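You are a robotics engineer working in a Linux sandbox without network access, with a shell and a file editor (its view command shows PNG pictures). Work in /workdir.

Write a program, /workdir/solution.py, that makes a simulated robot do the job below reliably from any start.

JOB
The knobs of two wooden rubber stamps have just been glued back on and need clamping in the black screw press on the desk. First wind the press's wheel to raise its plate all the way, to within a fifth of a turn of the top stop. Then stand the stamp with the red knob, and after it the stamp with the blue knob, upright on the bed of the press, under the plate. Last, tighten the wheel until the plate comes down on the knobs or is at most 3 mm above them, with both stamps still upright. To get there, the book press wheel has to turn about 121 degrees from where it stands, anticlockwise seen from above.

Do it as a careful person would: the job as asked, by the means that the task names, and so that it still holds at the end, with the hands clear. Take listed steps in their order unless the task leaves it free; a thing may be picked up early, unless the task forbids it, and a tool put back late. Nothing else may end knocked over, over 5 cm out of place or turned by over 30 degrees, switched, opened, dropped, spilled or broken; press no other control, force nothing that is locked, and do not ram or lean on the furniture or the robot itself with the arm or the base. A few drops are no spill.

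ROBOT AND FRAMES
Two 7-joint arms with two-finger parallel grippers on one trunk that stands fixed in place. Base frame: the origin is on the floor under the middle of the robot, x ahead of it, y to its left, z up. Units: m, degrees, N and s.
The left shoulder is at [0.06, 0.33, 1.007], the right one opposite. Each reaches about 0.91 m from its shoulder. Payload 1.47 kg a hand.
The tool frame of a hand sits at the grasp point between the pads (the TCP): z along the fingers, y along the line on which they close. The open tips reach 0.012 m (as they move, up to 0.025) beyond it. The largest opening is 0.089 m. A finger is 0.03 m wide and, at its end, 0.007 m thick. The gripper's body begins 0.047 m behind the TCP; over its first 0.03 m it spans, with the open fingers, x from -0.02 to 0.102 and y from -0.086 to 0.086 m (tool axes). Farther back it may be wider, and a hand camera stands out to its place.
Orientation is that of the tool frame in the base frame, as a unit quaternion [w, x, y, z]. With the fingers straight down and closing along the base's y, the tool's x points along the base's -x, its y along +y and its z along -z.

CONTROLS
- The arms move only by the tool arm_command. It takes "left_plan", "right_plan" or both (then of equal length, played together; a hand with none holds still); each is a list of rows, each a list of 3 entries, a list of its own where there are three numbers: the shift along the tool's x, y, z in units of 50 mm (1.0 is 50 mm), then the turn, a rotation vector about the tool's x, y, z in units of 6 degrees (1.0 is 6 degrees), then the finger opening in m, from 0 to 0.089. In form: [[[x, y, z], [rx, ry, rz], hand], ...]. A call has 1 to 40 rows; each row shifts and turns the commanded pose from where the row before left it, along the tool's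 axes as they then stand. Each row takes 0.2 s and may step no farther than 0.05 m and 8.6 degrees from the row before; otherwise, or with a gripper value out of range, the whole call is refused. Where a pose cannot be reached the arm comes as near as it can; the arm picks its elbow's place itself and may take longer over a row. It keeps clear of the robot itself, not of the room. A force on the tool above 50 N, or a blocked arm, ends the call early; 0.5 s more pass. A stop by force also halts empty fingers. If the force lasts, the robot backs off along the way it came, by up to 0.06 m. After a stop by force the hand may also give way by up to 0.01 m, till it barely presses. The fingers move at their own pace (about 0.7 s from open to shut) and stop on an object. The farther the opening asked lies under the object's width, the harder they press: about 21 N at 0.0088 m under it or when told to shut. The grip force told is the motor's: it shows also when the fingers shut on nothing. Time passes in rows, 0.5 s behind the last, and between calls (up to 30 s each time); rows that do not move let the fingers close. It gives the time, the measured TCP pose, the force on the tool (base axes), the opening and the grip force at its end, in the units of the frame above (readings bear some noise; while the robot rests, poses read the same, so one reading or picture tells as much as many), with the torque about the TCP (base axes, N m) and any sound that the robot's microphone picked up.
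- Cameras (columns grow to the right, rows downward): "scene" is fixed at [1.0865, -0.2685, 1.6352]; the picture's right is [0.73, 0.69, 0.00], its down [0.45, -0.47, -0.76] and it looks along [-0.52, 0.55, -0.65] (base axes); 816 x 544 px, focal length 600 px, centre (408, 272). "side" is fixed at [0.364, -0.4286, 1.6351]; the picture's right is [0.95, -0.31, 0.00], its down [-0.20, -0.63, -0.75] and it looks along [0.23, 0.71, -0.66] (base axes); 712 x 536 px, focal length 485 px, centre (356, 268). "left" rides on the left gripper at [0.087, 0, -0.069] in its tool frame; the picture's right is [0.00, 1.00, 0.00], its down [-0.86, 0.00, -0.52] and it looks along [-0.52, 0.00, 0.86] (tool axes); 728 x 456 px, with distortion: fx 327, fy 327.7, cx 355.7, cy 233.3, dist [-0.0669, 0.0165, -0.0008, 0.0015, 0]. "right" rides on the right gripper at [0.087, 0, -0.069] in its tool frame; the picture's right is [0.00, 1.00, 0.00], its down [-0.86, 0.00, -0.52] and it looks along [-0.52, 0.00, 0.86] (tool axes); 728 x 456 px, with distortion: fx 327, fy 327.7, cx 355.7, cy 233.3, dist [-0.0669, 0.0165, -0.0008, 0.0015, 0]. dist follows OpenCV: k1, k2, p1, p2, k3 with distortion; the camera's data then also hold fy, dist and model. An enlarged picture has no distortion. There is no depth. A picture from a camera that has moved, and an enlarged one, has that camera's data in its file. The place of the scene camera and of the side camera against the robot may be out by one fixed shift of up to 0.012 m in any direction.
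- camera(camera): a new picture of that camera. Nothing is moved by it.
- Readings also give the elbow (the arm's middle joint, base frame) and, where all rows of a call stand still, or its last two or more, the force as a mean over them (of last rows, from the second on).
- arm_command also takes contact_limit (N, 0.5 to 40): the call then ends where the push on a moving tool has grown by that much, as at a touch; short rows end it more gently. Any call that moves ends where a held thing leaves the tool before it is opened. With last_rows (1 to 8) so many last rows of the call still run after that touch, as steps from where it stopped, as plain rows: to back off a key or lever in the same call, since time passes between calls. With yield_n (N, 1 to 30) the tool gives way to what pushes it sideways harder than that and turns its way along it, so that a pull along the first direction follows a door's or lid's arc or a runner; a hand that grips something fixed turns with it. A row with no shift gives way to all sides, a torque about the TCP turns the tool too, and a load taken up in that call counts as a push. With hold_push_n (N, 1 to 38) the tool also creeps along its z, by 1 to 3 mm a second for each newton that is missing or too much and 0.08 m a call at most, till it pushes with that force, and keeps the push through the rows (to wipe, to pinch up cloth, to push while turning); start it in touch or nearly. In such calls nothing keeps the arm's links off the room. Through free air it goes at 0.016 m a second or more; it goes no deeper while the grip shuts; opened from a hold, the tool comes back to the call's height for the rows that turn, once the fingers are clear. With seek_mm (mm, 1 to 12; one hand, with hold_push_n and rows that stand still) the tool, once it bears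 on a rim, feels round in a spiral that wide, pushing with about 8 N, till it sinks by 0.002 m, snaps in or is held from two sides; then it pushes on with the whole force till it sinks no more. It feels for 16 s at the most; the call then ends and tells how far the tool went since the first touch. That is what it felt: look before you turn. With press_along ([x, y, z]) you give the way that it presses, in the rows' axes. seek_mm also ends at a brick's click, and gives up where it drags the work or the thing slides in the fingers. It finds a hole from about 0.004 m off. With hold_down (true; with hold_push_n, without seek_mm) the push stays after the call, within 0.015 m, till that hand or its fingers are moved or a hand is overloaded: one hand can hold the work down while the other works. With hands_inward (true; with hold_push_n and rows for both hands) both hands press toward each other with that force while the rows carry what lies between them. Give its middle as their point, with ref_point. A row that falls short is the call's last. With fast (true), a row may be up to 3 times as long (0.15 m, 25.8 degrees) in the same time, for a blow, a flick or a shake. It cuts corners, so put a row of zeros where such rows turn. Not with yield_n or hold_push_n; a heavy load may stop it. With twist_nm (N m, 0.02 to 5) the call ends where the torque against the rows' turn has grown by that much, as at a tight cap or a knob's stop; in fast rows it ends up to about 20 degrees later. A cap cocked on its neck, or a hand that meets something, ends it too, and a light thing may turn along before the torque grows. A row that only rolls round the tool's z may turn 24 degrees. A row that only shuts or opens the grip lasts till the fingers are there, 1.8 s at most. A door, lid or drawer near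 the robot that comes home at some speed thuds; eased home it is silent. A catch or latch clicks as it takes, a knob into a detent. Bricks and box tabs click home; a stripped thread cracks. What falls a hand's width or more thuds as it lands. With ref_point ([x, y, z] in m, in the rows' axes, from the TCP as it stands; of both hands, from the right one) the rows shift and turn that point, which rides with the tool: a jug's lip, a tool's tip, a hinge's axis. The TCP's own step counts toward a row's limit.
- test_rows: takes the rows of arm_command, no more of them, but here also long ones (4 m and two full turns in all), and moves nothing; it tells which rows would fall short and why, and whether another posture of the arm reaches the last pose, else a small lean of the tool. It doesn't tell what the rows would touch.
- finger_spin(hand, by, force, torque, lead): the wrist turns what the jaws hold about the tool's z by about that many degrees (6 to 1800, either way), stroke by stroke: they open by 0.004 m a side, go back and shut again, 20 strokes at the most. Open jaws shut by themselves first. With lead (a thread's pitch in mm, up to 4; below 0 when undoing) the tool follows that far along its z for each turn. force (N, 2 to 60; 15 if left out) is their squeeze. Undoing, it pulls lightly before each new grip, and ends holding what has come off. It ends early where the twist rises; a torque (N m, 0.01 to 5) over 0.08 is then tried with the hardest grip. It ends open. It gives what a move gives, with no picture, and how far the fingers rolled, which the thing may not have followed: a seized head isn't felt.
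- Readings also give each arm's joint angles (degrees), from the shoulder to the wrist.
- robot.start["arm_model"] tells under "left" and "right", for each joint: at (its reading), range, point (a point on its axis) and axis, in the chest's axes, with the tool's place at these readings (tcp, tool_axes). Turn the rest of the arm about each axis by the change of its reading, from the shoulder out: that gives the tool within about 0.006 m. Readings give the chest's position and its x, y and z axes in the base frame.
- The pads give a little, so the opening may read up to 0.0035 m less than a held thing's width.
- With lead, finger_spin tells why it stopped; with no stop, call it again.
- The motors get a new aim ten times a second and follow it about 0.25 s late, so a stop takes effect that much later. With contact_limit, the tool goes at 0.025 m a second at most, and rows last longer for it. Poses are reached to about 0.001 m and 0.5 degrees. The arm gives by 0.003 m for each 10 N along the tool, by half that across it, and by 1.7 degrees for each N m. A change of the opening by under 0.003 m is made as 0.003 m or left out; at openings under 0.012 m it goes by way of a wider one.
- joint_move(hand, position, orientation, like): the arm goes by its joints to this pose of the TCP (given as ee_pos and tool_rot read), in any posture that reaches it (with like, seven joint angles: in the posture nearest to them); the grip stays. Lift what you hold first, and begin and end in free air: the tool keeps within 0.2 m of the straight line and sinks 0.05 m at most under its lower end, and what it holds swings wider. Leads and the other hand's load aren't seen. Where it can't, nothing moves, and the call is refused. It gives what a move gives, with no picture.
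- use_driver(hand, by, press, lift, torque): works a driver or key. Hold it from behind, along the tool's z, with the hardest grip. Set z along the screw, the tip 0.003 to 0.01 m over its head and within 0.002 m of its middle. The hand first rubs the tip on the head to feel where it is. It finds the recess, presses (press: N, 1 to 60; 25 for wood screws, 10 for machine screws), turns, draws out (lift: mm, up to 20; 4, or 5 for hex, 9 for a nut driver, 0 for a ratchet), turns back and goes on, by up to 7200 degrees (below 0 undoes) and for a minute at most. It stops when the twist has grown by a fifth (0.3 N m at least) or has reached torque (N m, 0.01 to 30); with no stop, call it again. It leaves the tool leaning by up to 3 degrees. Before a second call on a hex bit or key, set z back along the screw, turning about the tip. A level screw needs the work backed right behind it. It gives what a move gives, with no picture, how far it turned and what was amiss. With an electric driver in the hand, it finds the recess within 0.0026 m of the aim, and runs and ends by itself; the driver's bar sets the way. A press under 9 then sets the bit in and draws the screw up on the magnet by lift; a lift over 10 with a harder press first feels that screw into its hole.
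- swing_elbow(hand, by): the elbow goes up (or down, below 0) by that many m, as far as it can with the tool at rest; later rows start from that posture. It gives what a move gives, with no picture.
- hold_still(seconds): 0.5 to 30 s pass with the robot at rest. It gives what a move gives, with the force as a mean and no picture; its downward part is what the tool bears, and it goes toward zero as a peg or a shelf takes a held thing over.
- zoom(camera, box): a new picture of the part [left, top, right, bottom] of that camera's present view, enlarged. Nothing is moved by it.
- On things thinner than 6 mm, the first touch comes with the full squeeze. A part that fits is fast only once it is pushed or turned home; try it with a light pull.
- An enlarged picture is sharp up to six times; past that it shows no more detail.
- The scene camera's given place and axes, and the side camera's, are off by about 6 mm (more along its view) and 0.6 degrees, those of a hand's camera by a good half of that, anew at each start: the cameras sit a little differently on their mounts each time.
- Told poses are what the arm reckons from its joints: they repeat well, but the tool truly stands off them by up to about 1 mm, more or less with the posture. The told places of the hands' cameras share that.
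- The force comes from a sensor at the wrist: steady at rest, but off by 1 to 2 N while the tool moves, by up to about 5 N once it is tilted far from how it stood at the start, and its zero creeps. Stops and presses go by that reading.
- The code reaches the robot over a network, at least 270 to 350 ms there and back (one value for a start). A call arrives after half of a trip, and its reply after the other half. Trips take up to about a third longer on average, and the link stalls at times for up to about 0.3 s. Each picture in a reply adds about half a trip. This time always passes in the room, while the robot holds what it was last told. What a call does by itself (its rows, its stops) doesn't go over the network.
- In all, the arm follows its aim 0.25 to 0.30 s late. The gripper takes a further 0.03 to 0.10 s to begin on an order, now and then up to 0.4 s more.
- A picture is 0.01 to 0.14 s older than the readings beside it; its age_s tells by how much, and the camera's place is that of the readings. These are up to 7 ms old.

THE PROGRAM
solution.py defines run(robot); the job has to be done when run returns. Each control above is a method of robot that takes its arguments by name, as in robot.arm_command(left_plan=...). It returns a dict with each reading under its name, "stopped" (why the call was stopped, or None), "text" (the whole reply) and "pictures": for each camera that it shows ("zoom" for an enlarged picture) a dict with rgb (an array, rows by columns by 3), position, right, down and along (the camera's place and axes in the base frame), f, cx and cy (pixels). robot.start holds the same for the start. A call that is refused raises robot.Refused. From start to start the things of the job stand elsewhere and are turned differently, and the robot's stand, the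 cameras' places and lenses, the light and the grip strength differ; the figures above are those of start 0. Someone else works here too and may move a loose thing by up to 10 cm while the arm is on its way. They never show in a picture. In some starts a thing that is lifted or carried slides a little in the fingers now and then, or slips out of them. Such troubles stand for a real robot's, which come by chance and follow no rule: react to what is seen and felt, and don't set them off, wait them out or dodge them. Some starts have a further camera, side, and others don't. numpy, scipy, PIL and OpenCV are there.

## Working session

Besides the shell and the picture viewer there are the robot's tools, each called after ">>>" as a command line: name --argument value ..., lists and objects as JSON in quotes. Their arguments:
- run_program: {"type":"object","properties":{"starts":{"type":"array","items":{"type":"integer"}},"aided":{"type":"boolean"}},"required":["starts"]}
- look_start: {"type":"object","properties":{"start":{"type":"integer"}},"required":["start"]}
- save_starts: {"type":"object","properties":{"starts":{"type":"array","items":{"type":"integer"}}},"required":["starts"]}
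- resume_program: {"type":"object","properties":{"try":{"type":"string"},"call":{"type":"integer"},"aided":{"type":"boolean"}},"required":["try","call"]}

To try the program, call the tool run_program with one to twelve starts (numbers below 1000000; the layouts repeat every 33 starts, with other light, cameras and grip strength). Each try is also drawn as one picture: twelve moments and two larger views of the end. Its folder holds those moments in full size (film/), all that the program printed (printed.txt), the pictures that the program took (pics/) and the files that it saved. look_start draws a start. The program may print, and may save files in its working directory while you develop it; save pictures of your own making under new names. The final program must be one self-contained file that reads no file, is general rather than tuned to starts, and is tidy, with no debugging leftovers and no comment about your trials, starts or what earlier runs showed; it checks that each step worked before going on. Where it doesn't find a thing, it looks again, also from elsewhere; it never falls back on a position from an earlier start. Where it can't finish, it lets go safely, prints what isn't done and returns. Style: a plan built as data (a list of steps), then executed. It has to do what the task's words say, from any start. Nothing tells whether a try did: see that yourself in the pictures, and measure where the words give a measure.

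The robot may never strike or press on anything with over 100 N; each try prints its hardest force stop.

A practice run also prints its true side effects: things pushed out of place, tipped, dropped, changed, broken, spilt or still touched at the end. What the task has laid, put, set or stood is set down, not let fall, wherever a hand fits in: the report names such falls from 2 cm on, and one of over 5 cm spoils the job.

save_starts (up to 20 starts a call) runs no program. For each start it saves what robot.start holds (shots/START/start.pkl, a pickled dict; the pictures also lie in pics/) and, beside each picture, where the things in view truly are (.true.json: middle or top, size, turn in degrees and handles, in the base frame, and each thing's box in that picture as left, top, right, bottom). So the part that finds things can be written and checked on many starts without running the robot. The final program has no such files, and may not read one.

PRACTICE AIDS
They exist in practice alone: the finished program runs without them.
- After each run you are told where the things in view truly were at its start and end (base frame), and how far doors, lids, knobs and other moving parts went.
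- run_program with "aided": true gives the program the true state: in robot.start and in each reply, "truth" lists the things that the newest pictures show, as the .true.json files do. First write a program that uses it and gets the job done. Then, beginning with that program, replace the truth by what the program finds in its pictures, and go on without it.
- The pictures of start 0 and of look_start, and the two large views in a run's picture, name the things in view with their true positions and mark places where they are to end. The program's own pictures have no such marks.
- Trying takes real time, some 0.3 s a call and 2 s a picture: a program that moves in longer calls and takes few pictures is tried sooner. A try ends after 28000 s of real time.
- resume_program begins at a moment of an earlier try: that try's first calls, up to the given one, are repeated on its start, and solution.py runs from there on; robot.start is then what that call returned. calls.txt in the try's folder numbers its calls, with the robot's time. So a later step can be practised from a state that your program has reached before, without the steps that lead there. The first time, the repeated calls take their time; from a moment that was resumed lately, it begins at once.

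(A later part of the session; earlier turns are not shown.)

View /workdir/runs/022_start26/film.png

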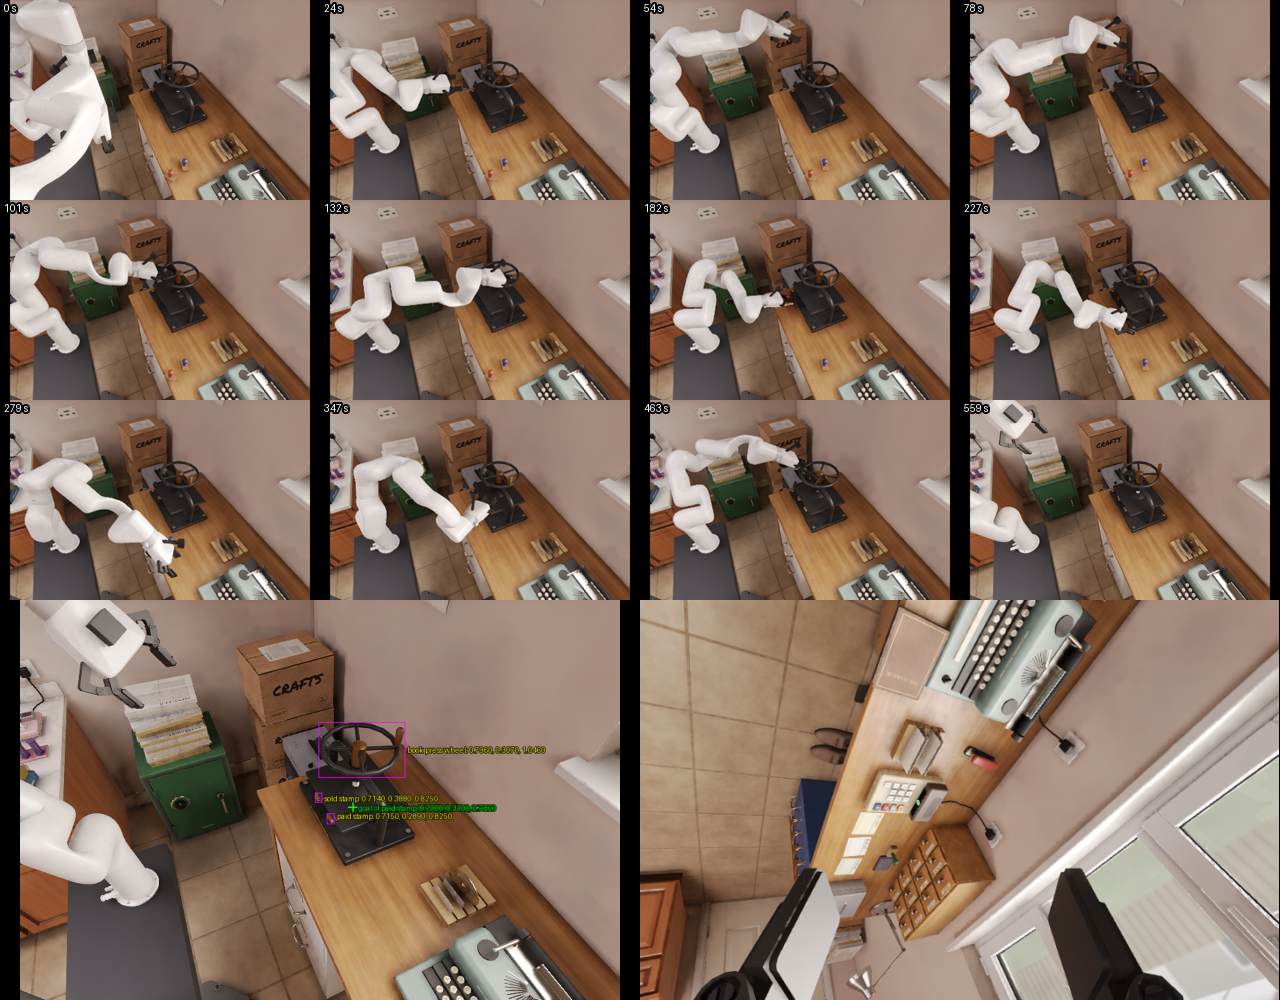

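```bash
cd /workdir && awk '/WAY ways_into/{f=1} f' runs/022_start26/log.txt | grep -v joint | grep -v ROUTE | cut -c1-190 | head -120
```

```text
  WAY ways_into_press [0.01] 0.7s ({'grasp': [0.951, 0.0, -0.309], 'azimuth': -48.007, 'end': [0.0, 0.0, 1.0], 'spot': [-0.078, 0.068, 0.026], 'height': 0.01, 'hold': 0.011, 'via': [-0.176, 
#88 164 arm_c l [ 0.5054 -0.071   0.9089] F [1.3 0.1 1. ] w 0.089 [-21  69  76 137  12 -60 -71]   
#89 picture left
  STAMP red (array([-0.256, -0.42 ,  0.   ]), array([0., 0., 1.])) ('true', [0.533, -0.107, 0.8], 0, 'err [ 3.1 -2.6 -0. ]')
  STAMP blue (array([-0.161, -0.398,  0.   ]), array([0., 0., 1.])) ('true', [0.626, -0.086, 0.8], 0, 'err [ 4.5 -2.3 -0. ]')
#90 168 arm_c l [ 0.5298 -0.102   0.86  ] F [0.5 0.5 1.3] w 0.056 [-13  76  69 126   6 -58 -71]   
#91 picture left
  STAMP red (array([-0.256, -0.42 ,  0.   ]), array([0., 0., 1.])) ('true', [0.533, -0.107, 0.8], 0, 'err [ 3.  -2.8 -0. ]')
  STAMP blue (array([-0.161, -0.398,  0.   ]), array([0., 0., 1.])) ('true', [0.626, -0.086, 0.8], 0, 'err [ 5.  -1.9 -0. ]')
#92 172 arm_c l [ 0.5287 -0.1016  0.8154] F [0.4 0.5 1.3] w 0.056 [-12  82  65 124  -1 -59 -71]   
#93 173 arm_c l [ 0.5286 -0.1016  0.8154] F [0.5 0.6 1.3] w 0.0272 [-12  82  65 124  -1 -59 -71]   
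#94 picture left
  HELD 0.0869 (0, array([-12.5,   0.3,  11.4]))
#95 175 arm_c l [ 0.5295 -0.1019  0.8252] F [0.6 0.2 0.2] w 0.0272 [-12  80  65 124   1 -59 -70]   
#96 182 arm_c l [0.5997 0.3795 0.8512] F [ 0.2 -0.7  1.3] w 0.0272 [-67  70  63 146  -2 -69 -63]   
#97 picture left
  HELD 0.0937 (4, array([-13.5,   2.4,  11. ]))
#98 185 arm_c l [0.6    0.3796 0.8205] F [ 0.3 -0.3  1.4] w 0.0272 [-65  75  58 143  -7 -70 -62]   
#99 187 arm_c l [0.6004 0.3796 0.8176] F [ 0.3 -0.6  1.6] w 0.0272 [-65  75  58 143  -7 -70 -62]  stopped in row 4 (left hand): the force on the tool changed by as much as was asked; the com
#100 188 arm_c l [0.6005 0.3796 0.8178] F [ 0.3 -0.5  2.2] w 0.056 [-65  75  58 143  -7 -70 -62]   
#101 picture left
  STAMP red (array([-0.179,  0.065,  0.   ]), array([0., 0., 1.])) ('true', [0.606, 0.375, 0.8], 0, 'err [ 5.9  0.3 -0. ]')
  STAMP blue None ('true', [0.626, -0.086, 0.8], 0, '')
#102 191 arm_c l [0.5714 0.3795 0.9068] F [ 0.5 -0.2  2. ] w 0.056 [-74  59  72 154   6 -68 -59]   
  WAY ways_into_press [0.01] 0.8s ({'grasp': [0.972, 0.0, -0.236], 'azimuth': 3.212, 'end': [0.0, 0.0, 1.0], 'spot': [-0.071, 0.079, 0.026], 'height': 0.01, 'hold': 0.011, 'via': [-0.18, 0.0
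#104 195 arm_c l [0.5628 0.3727 0.8989] F [ 0.6 -0.4  2.5] w 0.089 [-70  71  70 154   1 -80 -66]   
#105 picture left
  STAMP red (array([-0.179,  0.066,  0.   ]), array([0., 0., 1.])) ('true', [0.606, 0.375, 0.8], 0, 'err [ 5.5  1.  -0. ]')
  STAMP blue None ('true', [0.626, -0.086, 0.8], 0, '')
#106 199 arm_c l [0.6006 0.375  0.8596] F [ 0.6 -0.4  2.4] w 0.056 [-65  77  64 144  -4 -77 -66]   
#107 picture left
  STAMP red (array([-0.179,  0.066,  0.   ]), array([0., 0., 1.])) ('true', [0.606, 0.375, 0.8], 0, 'err [ 5.7  1.4 -0. ]')
  STAMP blue None ('true', [0.626, -0.086, 0.8], 0, '')
#108 202 arm_c l [0.6014 0.376  0.8147] F [ 0.4 -0.3  2. ] w 0.056 [-63  83  58 140 -12 -78 -66]   
#109 204 arm_c l [0.6013 0.376  0.815 ] F [ 0.3 -0.3  2.1] w 0.0272 [-63  82  58 140 -12 -78 -66]   
#110 picture left
  HELD 0.0947 (1, array([-13.5,   0.3,   8.1]))
#111 206 arm_c l [0.6014 0.3762 0.8251] F [ 0.4 -0.4  1.6] w 0.0272 [-63  81  59 141 -10 -78 -66]   
#112 207 arm_c l [0.6006 0.3853 0.8508] F [0.5 0.  1.5] w 0.0272 [-67  77  62 144  -8 -74 -66]   
#113 picture left
  HELD 0.0952 (1, array([-13.1,   0.5,   8.7]))
#114 213 arm_c l [0.7088 0.3888 0.8432] F [ 0.3 -0.3  1.5] w 0.0272 [-56  80  64 121  -4 -63 -66]   
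#115 215 arm_c l [0.7087 0.3888 0.8406] F [ 0.5 -0.3  2.6] w 0.0272 [-56  80  63 121  -4 -63 -65]  stopped in row 5 (left hand): the force on the tool changed by as much as was asked; the co
#116 216 arm_c l [0.7087 0.3888 0.8406] F [ 0.3 -0.5  2.4] w 0.056 [-56  80  63 121  -4 -63 -65]   
#117 219 arm_c l [0.5908 0.385  0.8413] F [ 0.6 -0.1  2.1] w 0.056 [-67  77  60 145 -10 -76 -64]   
#118 picture left
  STAMP red (array([-0.072,  0.078,  0.026]), array([0., 0., 1.])) ('true', [0.714, 0.388, 0.826], 0, 'err [ 4.5  0.7 -0. ]')
  STAMP blue None ('true', [0.626, -0.086, 0.8], 0, '')
#119 222 arm_c l [0.5622 0.384  0.9282] F [ 0.  -0.3  1.7] w 0.056 [-76  64  76 156   5 -74 -63]   
  WAY ways_into_press [0.01] 0.6s ({'grasp': [0.973, 0.0, -0.231], 'azimuth': -59.112, 'end': [0.0, 0.0, 1.0], 'spot': [-0.071, -0.045, 0.026], 'height': 0.01, 'hold': 0.011, 'via': [-0.187,
#123 230 arm_c l [ 0.6055 -0.0453  0.8985] F [0.8 0.4 1.2] w 0.089 [-33  78  73 124  -8 -29 -72]   
#124 picture left
  STAMP red None ('true', [0.714, 0.388, 0.826], 0, '')
  STAMP blue (array([-0.163, -0.4  ,  0.   ]), array([0., 0., 1.])) ('true', [0.626, -0.086, 0.8], 0, 'err [ 2.9 -3.5 -0. ]')
#125 233 arm_c l [ 0.6235 -0.0799  0.8586] F [0.8 0.7 0.9] w 0.056 [-25  85  71 114 -12 -29 -74]   
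#126 picture left
  STAMP red None ('true', [0.714, 0.388, 0.826], 0, '')
  STAMP blue (array([-0.163, -0.4  ,  0.   ]), array([0., 0., 1.])) ('true', [0.626, -0.086, 0.8], 0, 'err [ 2.9 -3.7 -0. ]')
#127 237 arm_c l [ 0.6236 -0.0802  0.814 ] F [1.  0.5 1.1] w 0.056 [-25  92  69 110 -17 -28 -75]   
#128 238 arm_c l [ 0.6234 -0.0803  0.8141] F [ 0.6 -0.1  1.7] w 0.0272 [-25  92  69 110 -17 -28 -75]   
#129 picture left
  HELD 0.0972 (1, array([-12.3,   0.8,   9.3]))
#130 240 arm_c l [ 0.6233 -0.08    0.824 ] F [0.7 0.6 0.1] w 0.0272 [-25  91  69 111 -16 -28 -74]   
#131 243 arm_c l [0.5956 0.1132 0.8246] F [0.3 0.  1.3] w 0.0 [-40  88  65 136 -10 -68 -75]  stopped in row 11 (left hand): the held thing left the tool; the commanded pose is now the measur
#132 245 arm_c l [0.569  0.1263 0.912 ] F [0.3 0.1 2. ] w 0.0 [-46  77  77 147   4 -70 -75]   
#133 247 arm_c l [0.5694 0.1261 0.9119] F [0.3 0.1 1.8] w 0.0557 [-46  77  77 147   4 -70 -75]   
  WAY   0.0s ({'tcp': [0.533, 0.108, 0.91]}, array([  41.,   17.,   -1.,  110.,  137.,  -32., -107.]))
#144 264 arm_c l [0.5329 0.1084 0.91  ] F [ 0.1 -0.2  1. ] w 0.0883 [  39   17    2  110  136  -32 -106]   
#145 picture left
  STAMP red None ('true', [0.714, 0.388, 0.826], 0, '')
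  STAMP blue (array([-0.17 , -0.251,  0.   ]), array([0., 0., 1.])) ('true', [0.617, 0.059, 0.8], 0, 'err [ 4.   0.5 -0. ]')
  WAY   0.1s ({'tcp': [0.549, 0.052, 0.918]}, array([ 49.,  27.,  -2.,  99., 129., -40., -91.]))
#147 picture left
  STAMP red None ('true', [0.714, 0.388, 0.826], 0, '')
  STAMP blue (array([-0.17, -0.25,  0.  ]), array([0., 0., 1.])) ('true', [0.617, 0.059, 0.8], 0, 'err [ 4.5  1.2 -0. ]')
  WAY ways_into_press [0.01] 0.5s ({'grasp': [0.972, 0.0, -0.235], 'azimuth': -6.404, 'end': [0.0, 0.0, 1.0], 'spot': [-0.074, -0.051, 0.026], 'height': 0.01, 'hold': 0.011, 'via': [-0.199, 
#164 picture left
  STAMP red None ('true', [0.714, 0.388, 0.826], 0, '')
  STAMP blue (array([-0.169, -0.251,  0.   ]), array([0., 0., 1.])) ('true', [0.617, 0.059, 0.8], 0, 'err [ 5.1 -0.2 -0. ]')
#165 296 arm_c l [0.6111 0.06   0.8591] F [0.4 0.  1.8] w 0.0557 [ -21   41   56  130 -153   68  139]   
#166 picture left
  STAMP red None ('true', [0.714, 0.388, 0.826], 0, '')
  STAMP blue (array([-0.169, -0.251,  0.   ]), array([0., 0., 1.])) ('true', [0.617, 0.059, 0.8], 0, 'err [ 5. -0. -0.]')
#167 300 arm_c l [0.6115 0.0601 0.8146] F [ 0.5 -0.1  1.9] w 0.0557 [ -17   47   51  129 -158   72  141]   
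#168 301 arm_c l [0.6113 0.0599 0.8148] F [ 0.6 -0.7  2.5] w 0.0275 [ -17   47   51  129 -158   72  141]   
#169 picture left
  HELD 0.0957 (0, array([-13. ,   0.2,   9.1]))
#170 303 arm_c l [0.6108 0.0604 0.8248] F [0.5 0.1 1.4] w 0.0275 [ -18   46   52  129 -157   71  140]   
#171 306 arm_c l [0.5999 0.2464 0.8506] F [0.4 0.2 1.8] w 0.0157 [ -39   27   53  144 -158   66  152]   
#172 picture left
  HELD 0.0278 (31, array([-21.4,   1.4, -13.5]))
#173 310 arm_c l [0.6005 0.2464 0.8253] F [-0.1 -0.1  2.8] w 0.0157 [ -36   33   49  143 -160   70  152]  stopped in row 8 (left hand): the force on the tool changed by as much as was asked;
#174 311 arm_c l [0.6005 0.2463 0.8253] F [ 0.4 -0.4  2.3] w 0.0557 [ -36   33   49  143 -160   70  152]   
#175 picture left
  STAMP red (array([-0.071,  0.081,  0.026]), array([0., 0., 1.])) ('true', [0.714, 0.388, 0.826], 0, 'err [ 5.4  3.8 -0. ]')
  STAMP blue (array([-0.2  , -0.081,  0.   ]), array([0., 0., 1.])) ('true', [0.585, 0.23, 0.8], 2, 'err [ 6.  -0.6 -0. ]')
#176 314 arm_c l [0.5714 0.2438 0.9119] F [ 0.4 -0.3  2.1] w 0.0557 [ -46    4   63  148 -149   51  162]   
  WAY ways_into_press [0.01] 0.4s ({'grasp': [0.973, 0.0, -0.231], 'azimuth': 25.042, 'end': [0.0, 0.0, 1.0], 'spot': [-0.074, -0.047, 0.026], 'height': 0.01, 'hold': 0.011, 'via': [-0.186, 
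#180 321 arm_c l [0.5459 0.2087 0.8987] F [ 0.2 -0.1  2.4] w 0.0883 [ -30   20   66  145 -118   80  147]   
#181 picture left
  STAMP red (array([-0.073,  0.082,  0.026]), array([0., 0., 1.])) ('true', [0.714, 0.388, 0.826], 0, 'err [ 3.2  3.9 -0. ]')
  STAMP blue (array([-0.2  , -0.077,  0.   ]), array([0., 0., 1.])) ('true', [0.587, 0.23, 0.8], 0, 'err [ 4.4  2.7 -0. ]')
#182 325 arm_c l [0.5818 0.2288 0.859 ] F [ 0.2 -0.4  2.4] w 0.0557 [ -26   31   56  140 -128   83  148]   
#183 picture left
  STAMP red (array([-0.072,  0.083,  0.026]), array([0., 0., 1.])) ('true', [0.714, 0.388, 0.826], 0, 'err [ 4.9  5.4 -0. ]')
  STAMP blue (array([-0.2  , -0.077,  0.   ]), array([0., 0., 1.])) ('true', [0.587, 0.23, 0.8], 0, 'err [ 4.   2.8 -0. ]')
#184 329 arm_c l [0.5815 0.2275 0.8142] F [0.3 0.  2.4] w 0.0557 [ -20   40   50  138 -133   89  150]   
#185 331 arm_c l [0.5818 0.2274 0.8152] F [ 0.5 -0.3  2.4] w 0.0275 [ -20   40   50  138 -133   89  150]   
#186 picture left
  HELD 0.0947 (0, array([-13.4,  -0.2,   9.2]))
#187 333 arm_c l [0.5816 0.2277 0.8244] F [ 0.1 -0.2  1.8] w 0.0275 [ -21   38   51  139 -132   88  150]   
#188 335 arm_c l [0.5999 0.2483 0.8503] F [0.4 0.  1.4] w 0.0269 [ -34   26   49  144 -156   66  154]   
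#189 picture left
  HELD 0.0693 (6, array([-23.9,   1.6,   0.4]))
#190 338 arm_c l [0.6012 0.2481 0.825 ] F [ 0.7 -0.6  2.4] w 0.0269 [ -32   32   46  143 -158   71  154]  stopped in row 8 (left hand): the force on the tool changed by as much as was asked;
#191 340 arm_c l [0.6011 0.2481 0.825 ] F [ 0.5 -0.3  2.3] w 0.0557 [ -32   32   46  143 -158   71  154]   
#192 picture left
  STAMP red (array([-0.071,  0.082,  0.026]), array([0., 0., 1.])) ('true', [0.714, 0.388, 0.826], 0, 'err [ 5.3  4.2 -0. ]')
  STAMP blue (array([-0.185, -0.065,  0.   ]), array([0., 0., 1.])) ('true', [0.599, 0.243, 0.8], 0, 'err [ 6.5  2.2 -0. ]')
#193 343 arm_c l [0.5718 0.2448 0.9107] F [ 0.4 -0.1  2.1] w 0.0557 [ -38    4   56  148 -148   53  161]   
```

```bash
cd /workdir && grep -h MISS runs/022*/log.txt | cut -c1-170
```

```text
#32 54 joint l [0.6418 0.4277 1.1473] F [ 0.1 -0.2 -0.4] w 0.0888 [ 22   0 -40 101  35  54 -44]  dq 8 MISS [ 30.   0. -48. 101.  35.  54. -44.]  
#26 48 joint l [0.6108 0.4408 1.0005] F [-0.4  0.3  0. ] w 0.0888 [ 20   0 -32 121  12  33  -9]  dq 17 MISS [ 37.  -0. -50. 121.  11.  33.  -8.]  
#32 55 joint l [0.629  0.2844 1.0374] F [-0.9  0.1 -0.2] w 0.0888 [ 43   2 -47 114  42  47 -31]  dq 9 MISS [ 52.   3. -56. 114.  42.  47. -31.]  
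#33 57 joint l [0.6438 0.3142 1.0919] F [-1.2 -0.1  0.1] w 0.0888 [ 39   1 -49 111  55  51 -48]  dq 17 MISS [ 55.   1. -66. 111.  55.  51. -48.]  
#34 58 joint l [0.6893 0.2458 1.2417] F [-1.9 -0.3  0.7] w 0.0888 [ 40   1 -43  99  73  46 -66]  dq 19 MISS [ 58.   2. -62.  99.  74.  47. -66.]  
#133 231 joint l [0.5415 0.1248 0.9401] F [-2.  -0.5 -0.1] w 0.0888 [  40    4    0  137 -100   54  118]  dq 11 MISS [  29.    4.   11.  137. -100.   55.  118.]  
#25 45 joint l [0.6008 0.4174 0.9637] F [-0.4 -0.3  0. ] w 0.0888 [ 16   1 -26 125   6  31  -3]  dq 13 MISS [ 29.   1. -39. 125.   7.  31.  -4.]  
#26 46 joint l [0.6173 0.4684 1.0388] F [-0.1 -0.3 -0.1] w 0.0888 [ 13  -1 -29 118  15  35 -12]  dq 25 MISS [ 38.  -2. -54. 118.  14.  35. -11.]  
#27 48 joint l [0.628  0.4811 1.0935] F [-0.2  0.2  0.2] w 0.0888 [ 11  -1 -31 110  25  42 -19]  dq 11 MISS [ 23.  -2. -42. 111.  24.  41. -18.]  
#27 49 joint l [0.6149 0.4408 1.0008] F [ 0.  -0.9  1.4] w 0.0888 [ 27   1 -40 120  17  34 -14]  dq 12 MISS [ 38.   1. -52. 120.  17.  34. -15.]  
#170 296 joint l [0.6263 0.1177 1.1693] F [-0.1 -2.7  5.2] w 0.0888 [ 108    0  -72  123 -123   65  -50]  dq 9 MISS [ 117.   -0.  -81.  124. -124.   65.  -50.]  
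#31 54 joint l [0.6668 0.3203 1.1776] F [-1.6  3.9 -1. ] w 0.089 [ 38  -4 -42 105  37  40 -43]  dq 9 MISS [ 47.  -5. -51. 105.  35.  39. -42.]  
#83 150 joint l [ 0.6621 -0.1153  0.9395] F [-2.3  4.  -2.2] w 0.056 [ 14  39  32  99  33 -12 -83]  dq 8 MISS [ 14.  39.  31. 100.  25. -12. -75.]  
#104 189 joint l [0.5669 0.1739 0.9715] F [-2.4  5.1 -1.5] w 0.056 [-61  64  79 154  -5 -60 -49]  dq 8 MISS [-60.  58.  75. 153.  -9. -61. -41.]  
#139 241 joint l [0.507  0.1963 0.966 ] F [-0.3 -0.2 -0.5] w 0.0562 [ -25  -13   54  135  138  -12 -127]  dq 11 MISS [ -24.  -13.   54.  137.  129.  -12. -116.]  
#27 49 joint l [0.6004 0.3338 0.9486] F [ 0.  -0.2  0.2] w 0.0888 [ 28   4 -30 123   8  36   4]  dq 11 MISS [ 40.   4. -41. 123.   9.  36.   2.]  
#29 52 joint l [0.63   0.446  1.1012] F [-0.2 -0.5  0.3] w 0.0888 [ 36   0 -56 106  35  51 -32]  dq 13 MISS [ 48.   1. -68. 106.  35.  51. -33.]  
#30 53 joint l [0.647  0.4372 1.1486] F [-0.4 -0.5  0.3] w 0.0888 [ 34   4 -54  97  34  57 -47]  dq 10 MISS [ 43.   5. -65.  96.  35.  58. -48.]  
#144 253 joint l [0.5037 0.2518 0.9271] F [-1.1  0.4  0.4] w 0.0888 [ 20   3  14 133 -65  68 102]  dq 9 MISS [ 29.   3.   5. 133. -64.  68. 102.]  
#145 254 joint l [0.4966 0.2113 0.9455] F [-0.7  0.   0.2] w 0.0888 [ 19  -1  13 128 -46  63  87]  dq 16 MISS [ 36.  -1.  -3. 128. -47.  63.  87.]  
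#151 262 joint l [0.6414 0.0789 1.2191] F [-0.1 -0.8  0.5] w 0.0888 [ 60   2 -45  95  44  45 -10]  dq 10 MISS [ 70.   3. -55.  95.  44.  45. -11.]  
#16 28 joint l [0.5983 0.3081 1.193 ] F [ 0.6 -0.2  1.7] w 0.089 [ 53 -31 -44 140  16 -12 -30]  dq 9 MISS [ 53. -31. -45. 140.   7. -12. -22.]  
#27 51 joint l [0.6114 0.446  1.0017] F [ 0.3 -0.5  0.3] w 0.089 [ 28   1 -42 120  17  35 -14]  dq 12 MISS [ 40.   1. -54. 120.  17.  35. -14.]  
#78 149 joint l [0.6791 0.1585 1.3037] F [0.7 0.1 1.2] w 0.056 [ 48  -2 -36  98  68  28 -86]  dq 8 MISS [ 40.  -2. -28.  97.  69.  29. -87.]  
#79 150 joint l [0.6851 0.1076 1.23  ] F [0.2 0.2 1. ] w 0.056 [ 50   3 -32 100  62  23 -85]  dq 13 MISS [ 37.   2. -19. 100.  61.  23. -85.]  
#151 274 joint l [ 0.6199 -0.0818  1.0303] F [0.5 0.5 1.4] w 0.0883 [ 29  21  19 105  69 -12 -46]  dq 11 MISS [ 28.  20.  19. 108.  58. -12. -35.]  
```

```bash
cd /workdir && awk '/WAY ways_into/{f=1} f' runs/022_start24/log.txt | grep -v joint | grep -v ROUTE | cut -c1-190 | head -100
```

```text
  WAY ways_into_press [0.01] 0.6s ({'grasp': [0.962, 0.0, -0.273], 'azimuth': 1.409, 'end': [0.0, 0.0, 1.0], 'spot': [-0.083, -0.036, 0.026], 'height': 0.01, 'hold': 0.011, 'via': [-0.223, -
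#84 149 arm_c l [ 0.4804 -0.1299  0.8967] F [-0.3 -0.3 -0.4] w 0.0889 [   8   58   70  116 -130  102  125]   
#85 picture left
  STAMP red (array([-0.258, -0.487,  0.   ]), array([0., 0., 1.])) ('true', [0.527, -0.125, 0.8], 0, 'err [1.9 0.1 0.1]')
  STAMP blue (array([-0.179, -0.379,  0.   ]), array([0., 0., 1.])) ('true', [0.606, -0.019, 0.8], 0, 'err [3.1 1.6 0.1]')
  WAY ways_into_press [0.01] 0.6s ({'grasp': [0.956, 0.0, -0.294], 'azimuth': -80.841, 'end': [0.0, 0.0, 1.0], 'spot': [-0.084, 0.07, 0.026], 'height': 0.01, 'hold': 0.011, 'via': [-0.232, -
#98 picture left
  STAMP red (array([-0.259, -0.489,  0.   ]), array([0., 0., 1.])) ('true', [0.527, -0.125, 0.8], 0, 'err [ 1.1 -1.6  0.1]')
  STAMP blue None ('true', [0.606, -0.019, 0.8], 0, '')
#99 172 arm_c l [ 0.5262 -0.1162  0.8601] F [-0.2 -0.1 -0.1] w 0.0558 [ 150  -82 -107  121   -9  -10  -80]   
#100 picture left
  STAMP red (array([-0.26 , -0.489,  0.   ]), array([0., 0., 1.])) ('true', [0.527, -0.125, 0.8], 0, 'err [ 0.4 -1.7  0.1]')
  STAMP blue None ('true', [0.606, -0.019, 0.8], 0, '')
#101 175 arm_c l [ 0.5253 -0.1165  0.8154] F [-0.1  0.1 -0.2] w 0.0558 [ 151  -89 -110  119  -12  -10  -84]   
#102 176 arm_c l [ 0.5254 -0.1164  0.8155] F [-0.1  0.1  0. ] w 0.0273 [ 151  -88 -110  119  -12  -10  -83]   
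#103 picture left
  HELD 0.0908 (0, array([-12.2,  -0.2,  12.9]))
#104 178 arm_c l [ 0.5254 -0.1163  0.8259] F [ 0.2  0.4 -0.2] w 0.0273 [ 151  -87 -109  120  -11  -10  -82]   
#105 186 arm_c l [0.6013 0.4154 0.8514] F [-0.5 -0.4 -1.2] w 0.0273 [ 107  -88 -107  142    2  -76  -82]   
#106 picture left
  HELD 0.0854 (4, array([-20.5,   0.7,  16.4]))
#107 189 arm_c l [0.6011 0.4156 0.8253] F [-0.2 -0.3 -0.6] w 0.0273 [ 108  -91 -111  141   -3  -76  -81]  stopped in row 8 (left hand): the force on the tool changed by as much as was asked;
#108 191 arm_c l [0.6011 0.4156 0.8253] F [-0.4 -0.1 -0.4] w 0.0562 [ 108  -91 -111  141   -3  -76  -81]   
#109 picture left
  STAMP red (array([-0.177,  0.053,  0.   ]), array([0., 0., 1.])) ('true', [0.612, 0.414, 0.8], 0, 'err [ 2.3 -0.   0.1]')
  STAMP blue None ('true', [0.606, -0.019, 0.8], 0, '')
#110 193 arm_c l [0.5722 0.411  0.9141] F [-0.3 -0.3 -0.6] w 0.0562 [103 -81 -97 151  13 -79 -81]   
  WAY ways_into_press [0.01] 0.7s ({'grasp': [0.972, 0.0, -0.233], 'azimuth': -14.5, 'end': [0.0, 0.0, 1.0], 'spot': [-0.069, 0.056, 0.026], 'height': 0.01, 'hold': 0.011, 'via': [-0.18, 0.0
#119 207 arm_c l [0.5663 0.4269 0.8995] F [-0.4 -0.2 -0.4] w 0.0889 [   0    6  -24  147  133   58 -158]   
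#120 picture left
  STAMP red (array([-0.177,  0.052,  0.   ]), array([0., 0., 1.])) ('true', [0.612, 0.414, 0.8], 0, 'err [ 2.4 -0.1  0.1]')
  STAMP blue None ('true', [0.606, -0.019, 0.8], 0, '')
#121 211 arm_c l [0.6042 0.4167 0.8598] F [-0.3 -0.2 -0.5] w 0.0562 [   1   18  -21  140  140   62 -160]   
#122 picture left
  STAMP red (array([-0.177,  0.052,  0.   ]), array([0., 0., 1.])) ('true', [0.612, 0.414, 0.8], 0, 'err [ 2.  -0.5  0.1]')
  STAMP blue None ('true', [0.606, -0.019, 0.8], 0, '')
#123 214 arm_c l [0.6036 0.4168 0.8148] F [-0.1 -0.2 -0.5] w 0.0562 [   0   27  -20  138  143   69 -162]   
#124 216 arm_c l [0.6036 0.4166 0.8146] F [-0.4 -0.2 -0.2] w 0.0277 [   0   27  -20  138  143   69 -162]   
#125 picture left
  HELD 0.0928 (0, array([-12.2,   0.4,  11.9]))
#126 217 arm_c l [0.6037 0.4166 0.8247] F [-0.2 -0.5 -1.1] w 0.0277 [   0   25  -21  139  142   67 -162]   
#127 219 arm_c l [0.6008 0.4195 0.8507] F [-0.3 -0.2 -1.3] w 0.0277 [   4   17  -18  143  162   58 -168]   
#128 picture left
  HELD 0.0928 (0, array([-12.2,   0.3,  12.4]))
#129 225 arm_c l [0.7117 0.4165 0.843 ] F [-0.5 -0.2 -1.2] w 0.0277 [   5   32  -16  119  165   49 -164]   
#130 227 arm_c l [0.7114 0.4166 0.8402] F [-0.4  0.  -0.1] w 0.0277 [   5   33  -16  119  165   50 -164]  stopped in row 5 (left hand): the force on the tool changed by as much as was asked;
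#131 228 arm_c l [0.7113 0.4166 0.8402] F [-0.3 -0.3 -0.3] w 0.0562 [   5   33  -16  119  165   50 -164]   
#132 230 arm_c l [0.5916 0.4193 0.8404] F [-0.6 -0.1 -0.6] w 0.0562 [   5   18  -20  144  162   61 -168]   
#133 picture left
  STAMP red (array([-0.072,  0.056,  0.026]), array([0., 0., 1.])) ('true', [0.72, 0.416, 0.826], 0, 'err [-0.8  0.1  0.1]')
  STAMP blue None ('true', [0.606, -0.019, 0.8], 0, '')
#134 233 arm_c l [0.5629 0.4207 0.9277] F [-0.1  0.  -0.8] w 0.0562 [   6   -3  -21  150  157   45 -168]   
  WAY ways_into_press [0.01] 0.5s ({'grasp': [0.969, 0.0, -0.246], 'azimuth': -54.713, 'end': [0.0, 0.0, 1.0], 'spot': [-0.08, -0.074, 0.026], 'height': 0.01, 'hold': 0.011, 'via': [-0.18, -
#148 254 arm_c l [0.5804 0.0232 0.8995] F [-0.1  0.  -0.4] w 0.0889 [-47  84  81 136   8 -34 -93]   
#149 picture left
  STAMP red None ('true', [0.72, 0.416, 0.826], 0, '')
  STAMP blue (array([-0.18 , -0.382,  0.   ]), array([0., 0., 1.])) ('true', [0.606, -0.019, 0.8], 0, 'err [ 1.6 -1.9  0.1]')
#150 258 arm_c l [ 0.6009 -0.012   0.8599] F [ 0.   0.1 -0.3] w 0.0562 [-39  90  78 127   4 -34 -94]   
#151 picture left
  STAMP red None ('true', [0.72, 0.416, 0.826], 0, '')
  STAMP blue (array([-0.181, -0.382,  0.   ]), array([0., 0., 1.])) ('true', [0.606, -0.019, 0.8], 0, 'err [ 1.2 -2.   0.1]')
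#152 261 arm_c l [ 0.6009 -0.0121  0.815 ] F [-0.3 -0.1 -0.5] w 0.0562 [-39  97  74 125  -3 -33 -95]   
#153 262 arm_c l [ 0.601  -0.0119  0.815 ] F [-0.1  0.  -0.1] w 0.0273 [-39  97  74 125  -3 -33 -95]   
#154 picture left
  HELD 0.0913 (0, array([-12.4,  -0. ,  12.1]))
#155 264 arm_c l [ 0.6006 -0.0121  0.8248] F [-0.1 -0.1 -1. ] w 0.0273 [-39  95  74 125  -2 -34 -95]   
#156 269 arm_c l [0.6    0.3062 0.8509] F [-0.4 -0.1 -1. ] w 0.0273 [-71  98  74 146  -3 -67 -94]   
#157 picture left
  HELD 0.0874 (4, array([-14.7,  -1.1,  10.9]))
#158 275 arm_c l [0.7006 0.2891 0.844 ] F [ 0.1 -0.1 -0.4] w 0.0273 [-57  98  78 125   0 -59 -92]   
#159 276 arm_c l [0.7008 0.289  0.8439] F [ 0.2  0.  -0.4] w 0.0273 [-57  98  78 125   0 -59 -92]  stopped in row 3 (left hand): the force on the tool changed by as much as was asked; the co
#160 278 arm_c l [0.7008 0.289  0.8439] F [-0.4 -0.1 -0.6] w 0.0562 [-57  98  78 125   0 -59 -92]   
#161 280 arm_c l [0.5907 0.3074 0.8442] F [-0.3 -0.3 -0.7] w 0.0562 [-72  98  72 148  -5 -67 -93]   
#162 picture left
  STAMP red (array([-0.07 ,  0.056,  0.026]), array([0., 0., 1.])) ('true', [0.72, 0.416, 0.826], 0, 'err [1.7 0.5 0.1]')
  STAMP blue (array([-0.081, -0.07 ,  0.026]), array([0., 0., 1.])) ('true', [0.709, 0.291, 0.826], 0, 'err [ 0.7 -0.6  0.1]')
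#163 282 arm_c l [0.5619 0.3125 0.9304] F [-0.2 -0.3 -0.8] w 0.0562 [-76  88  87 157  12 -70 -91]   
  WAY   0.0s ({'tcp': [0.554, 0.351, 0.871]}, array([-74., 104.,  64., 150., -28., -83., -90.]))
#166 286 arm_c l [0.5548 0.3505 0.8707] F [-0.3 -0.4 -0.5] w 0.0889 [-71 100  63 149 -27 -85 -86]   
#167 picture left
  STAMP red (array([-0.07 ,  0.057,  0.026]), array([0., 0., 1.])) ('true', [0.72, 0.416, 0.826], 0, 'err [1.1 1.3 0.1]')
  STAMP blue (array([-0.079, -0.069,  0.026]), array([0., 0., 1.])) ('true', [0.709, 0.291, 0.826], 0, 'err [2.  0.2 0.1]')
  WAY   0.5s ({'dip': 36.279, 'aside': 2.174}, array([-44.,  37.,  81.,  84., -83.,  57.,  64.]))
#178 picture left
  CRANK -89.4 (was -89.9) clear 1.05 ('err 0.2', 'now 0.1', array([ 0.9, -0. ,  0.1]))
#179 306 arm_c l [0.7648 0.2441 1.1716] F [-0.2 -0.2 -0.4] w 0.0562 [-43  35  77  84 -80  54  63]   
#180 309 arm_c l [0.7887 0.2501 1.104 ] F [-0.6 -0.5 -0.6] w 0.0562 [-40  40  71  86 -87  50  69]   
#181 310 arm_c l [0.7885 0.2498 1.104 ] F [-0.2 -0.1 -0.5] w 0.0562 [-40  40  71  86 -87  50  69]   
#182 312 arm_c l [0.7885 0.2497 1.104 ] F [ 1.1 -1.2 -0.4] w 0.023 [-40  40  71  86 -87  50  69]   
#183 316 arm_c l [0.7274 0.2691 1.1036] F [ 4.5 -2.9 -0.1] w 0.023 [-69  53  92 104 -72  32  23]   
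#184 318 arm_c l [0.7274 0.2691 1.1036] F [-0.1 -0.1 -0.3] w 0.0558 [-68  53  92 104 -72  32  23]   
#185 picture left
  CRANK -122.8 (was -123.3) clear 1.10 ('err 0.4', 'now 33.7', array([ 0.9, -0.2,  0.1]))
#186 320 arm_c l [0.7293 0.2671 1.1049] F [-0.2 -0.3 -0.2] w 0.0558 [-55  28  78 101 -83  46  76]   
#187 322 arm_c l [0.729  0.268  1.1043] F [ 0.4  1.7 -0.2] w 0.023 [-55  28  78 101 -83  46  76]   
#188 326 arm_c l [0.6881 0.3167 1.104 ] F [ 4.  -2.6 -0.4] w 0.023 [-82  52  98 113 -70  30  23]   
#189 328 arm_c l [0.6882 0.3166 1.104 ] F [-0.1 -0.1  0.1] w 0.0558 [-82  52  98 113 -70  30  23]   
#190 picture left
  CRANK -156.1 (was -155.9) clear 1.25 ('err 0.1', 'now 66.7', array([1.1, 0.1, 0.1]))
#191 331 arm_c l [0.6885 0.3155 1.1045] F [-0.2 -0.4 -0.1] w 0.0558 [-76  19  90 111 -77  41  78]   
```

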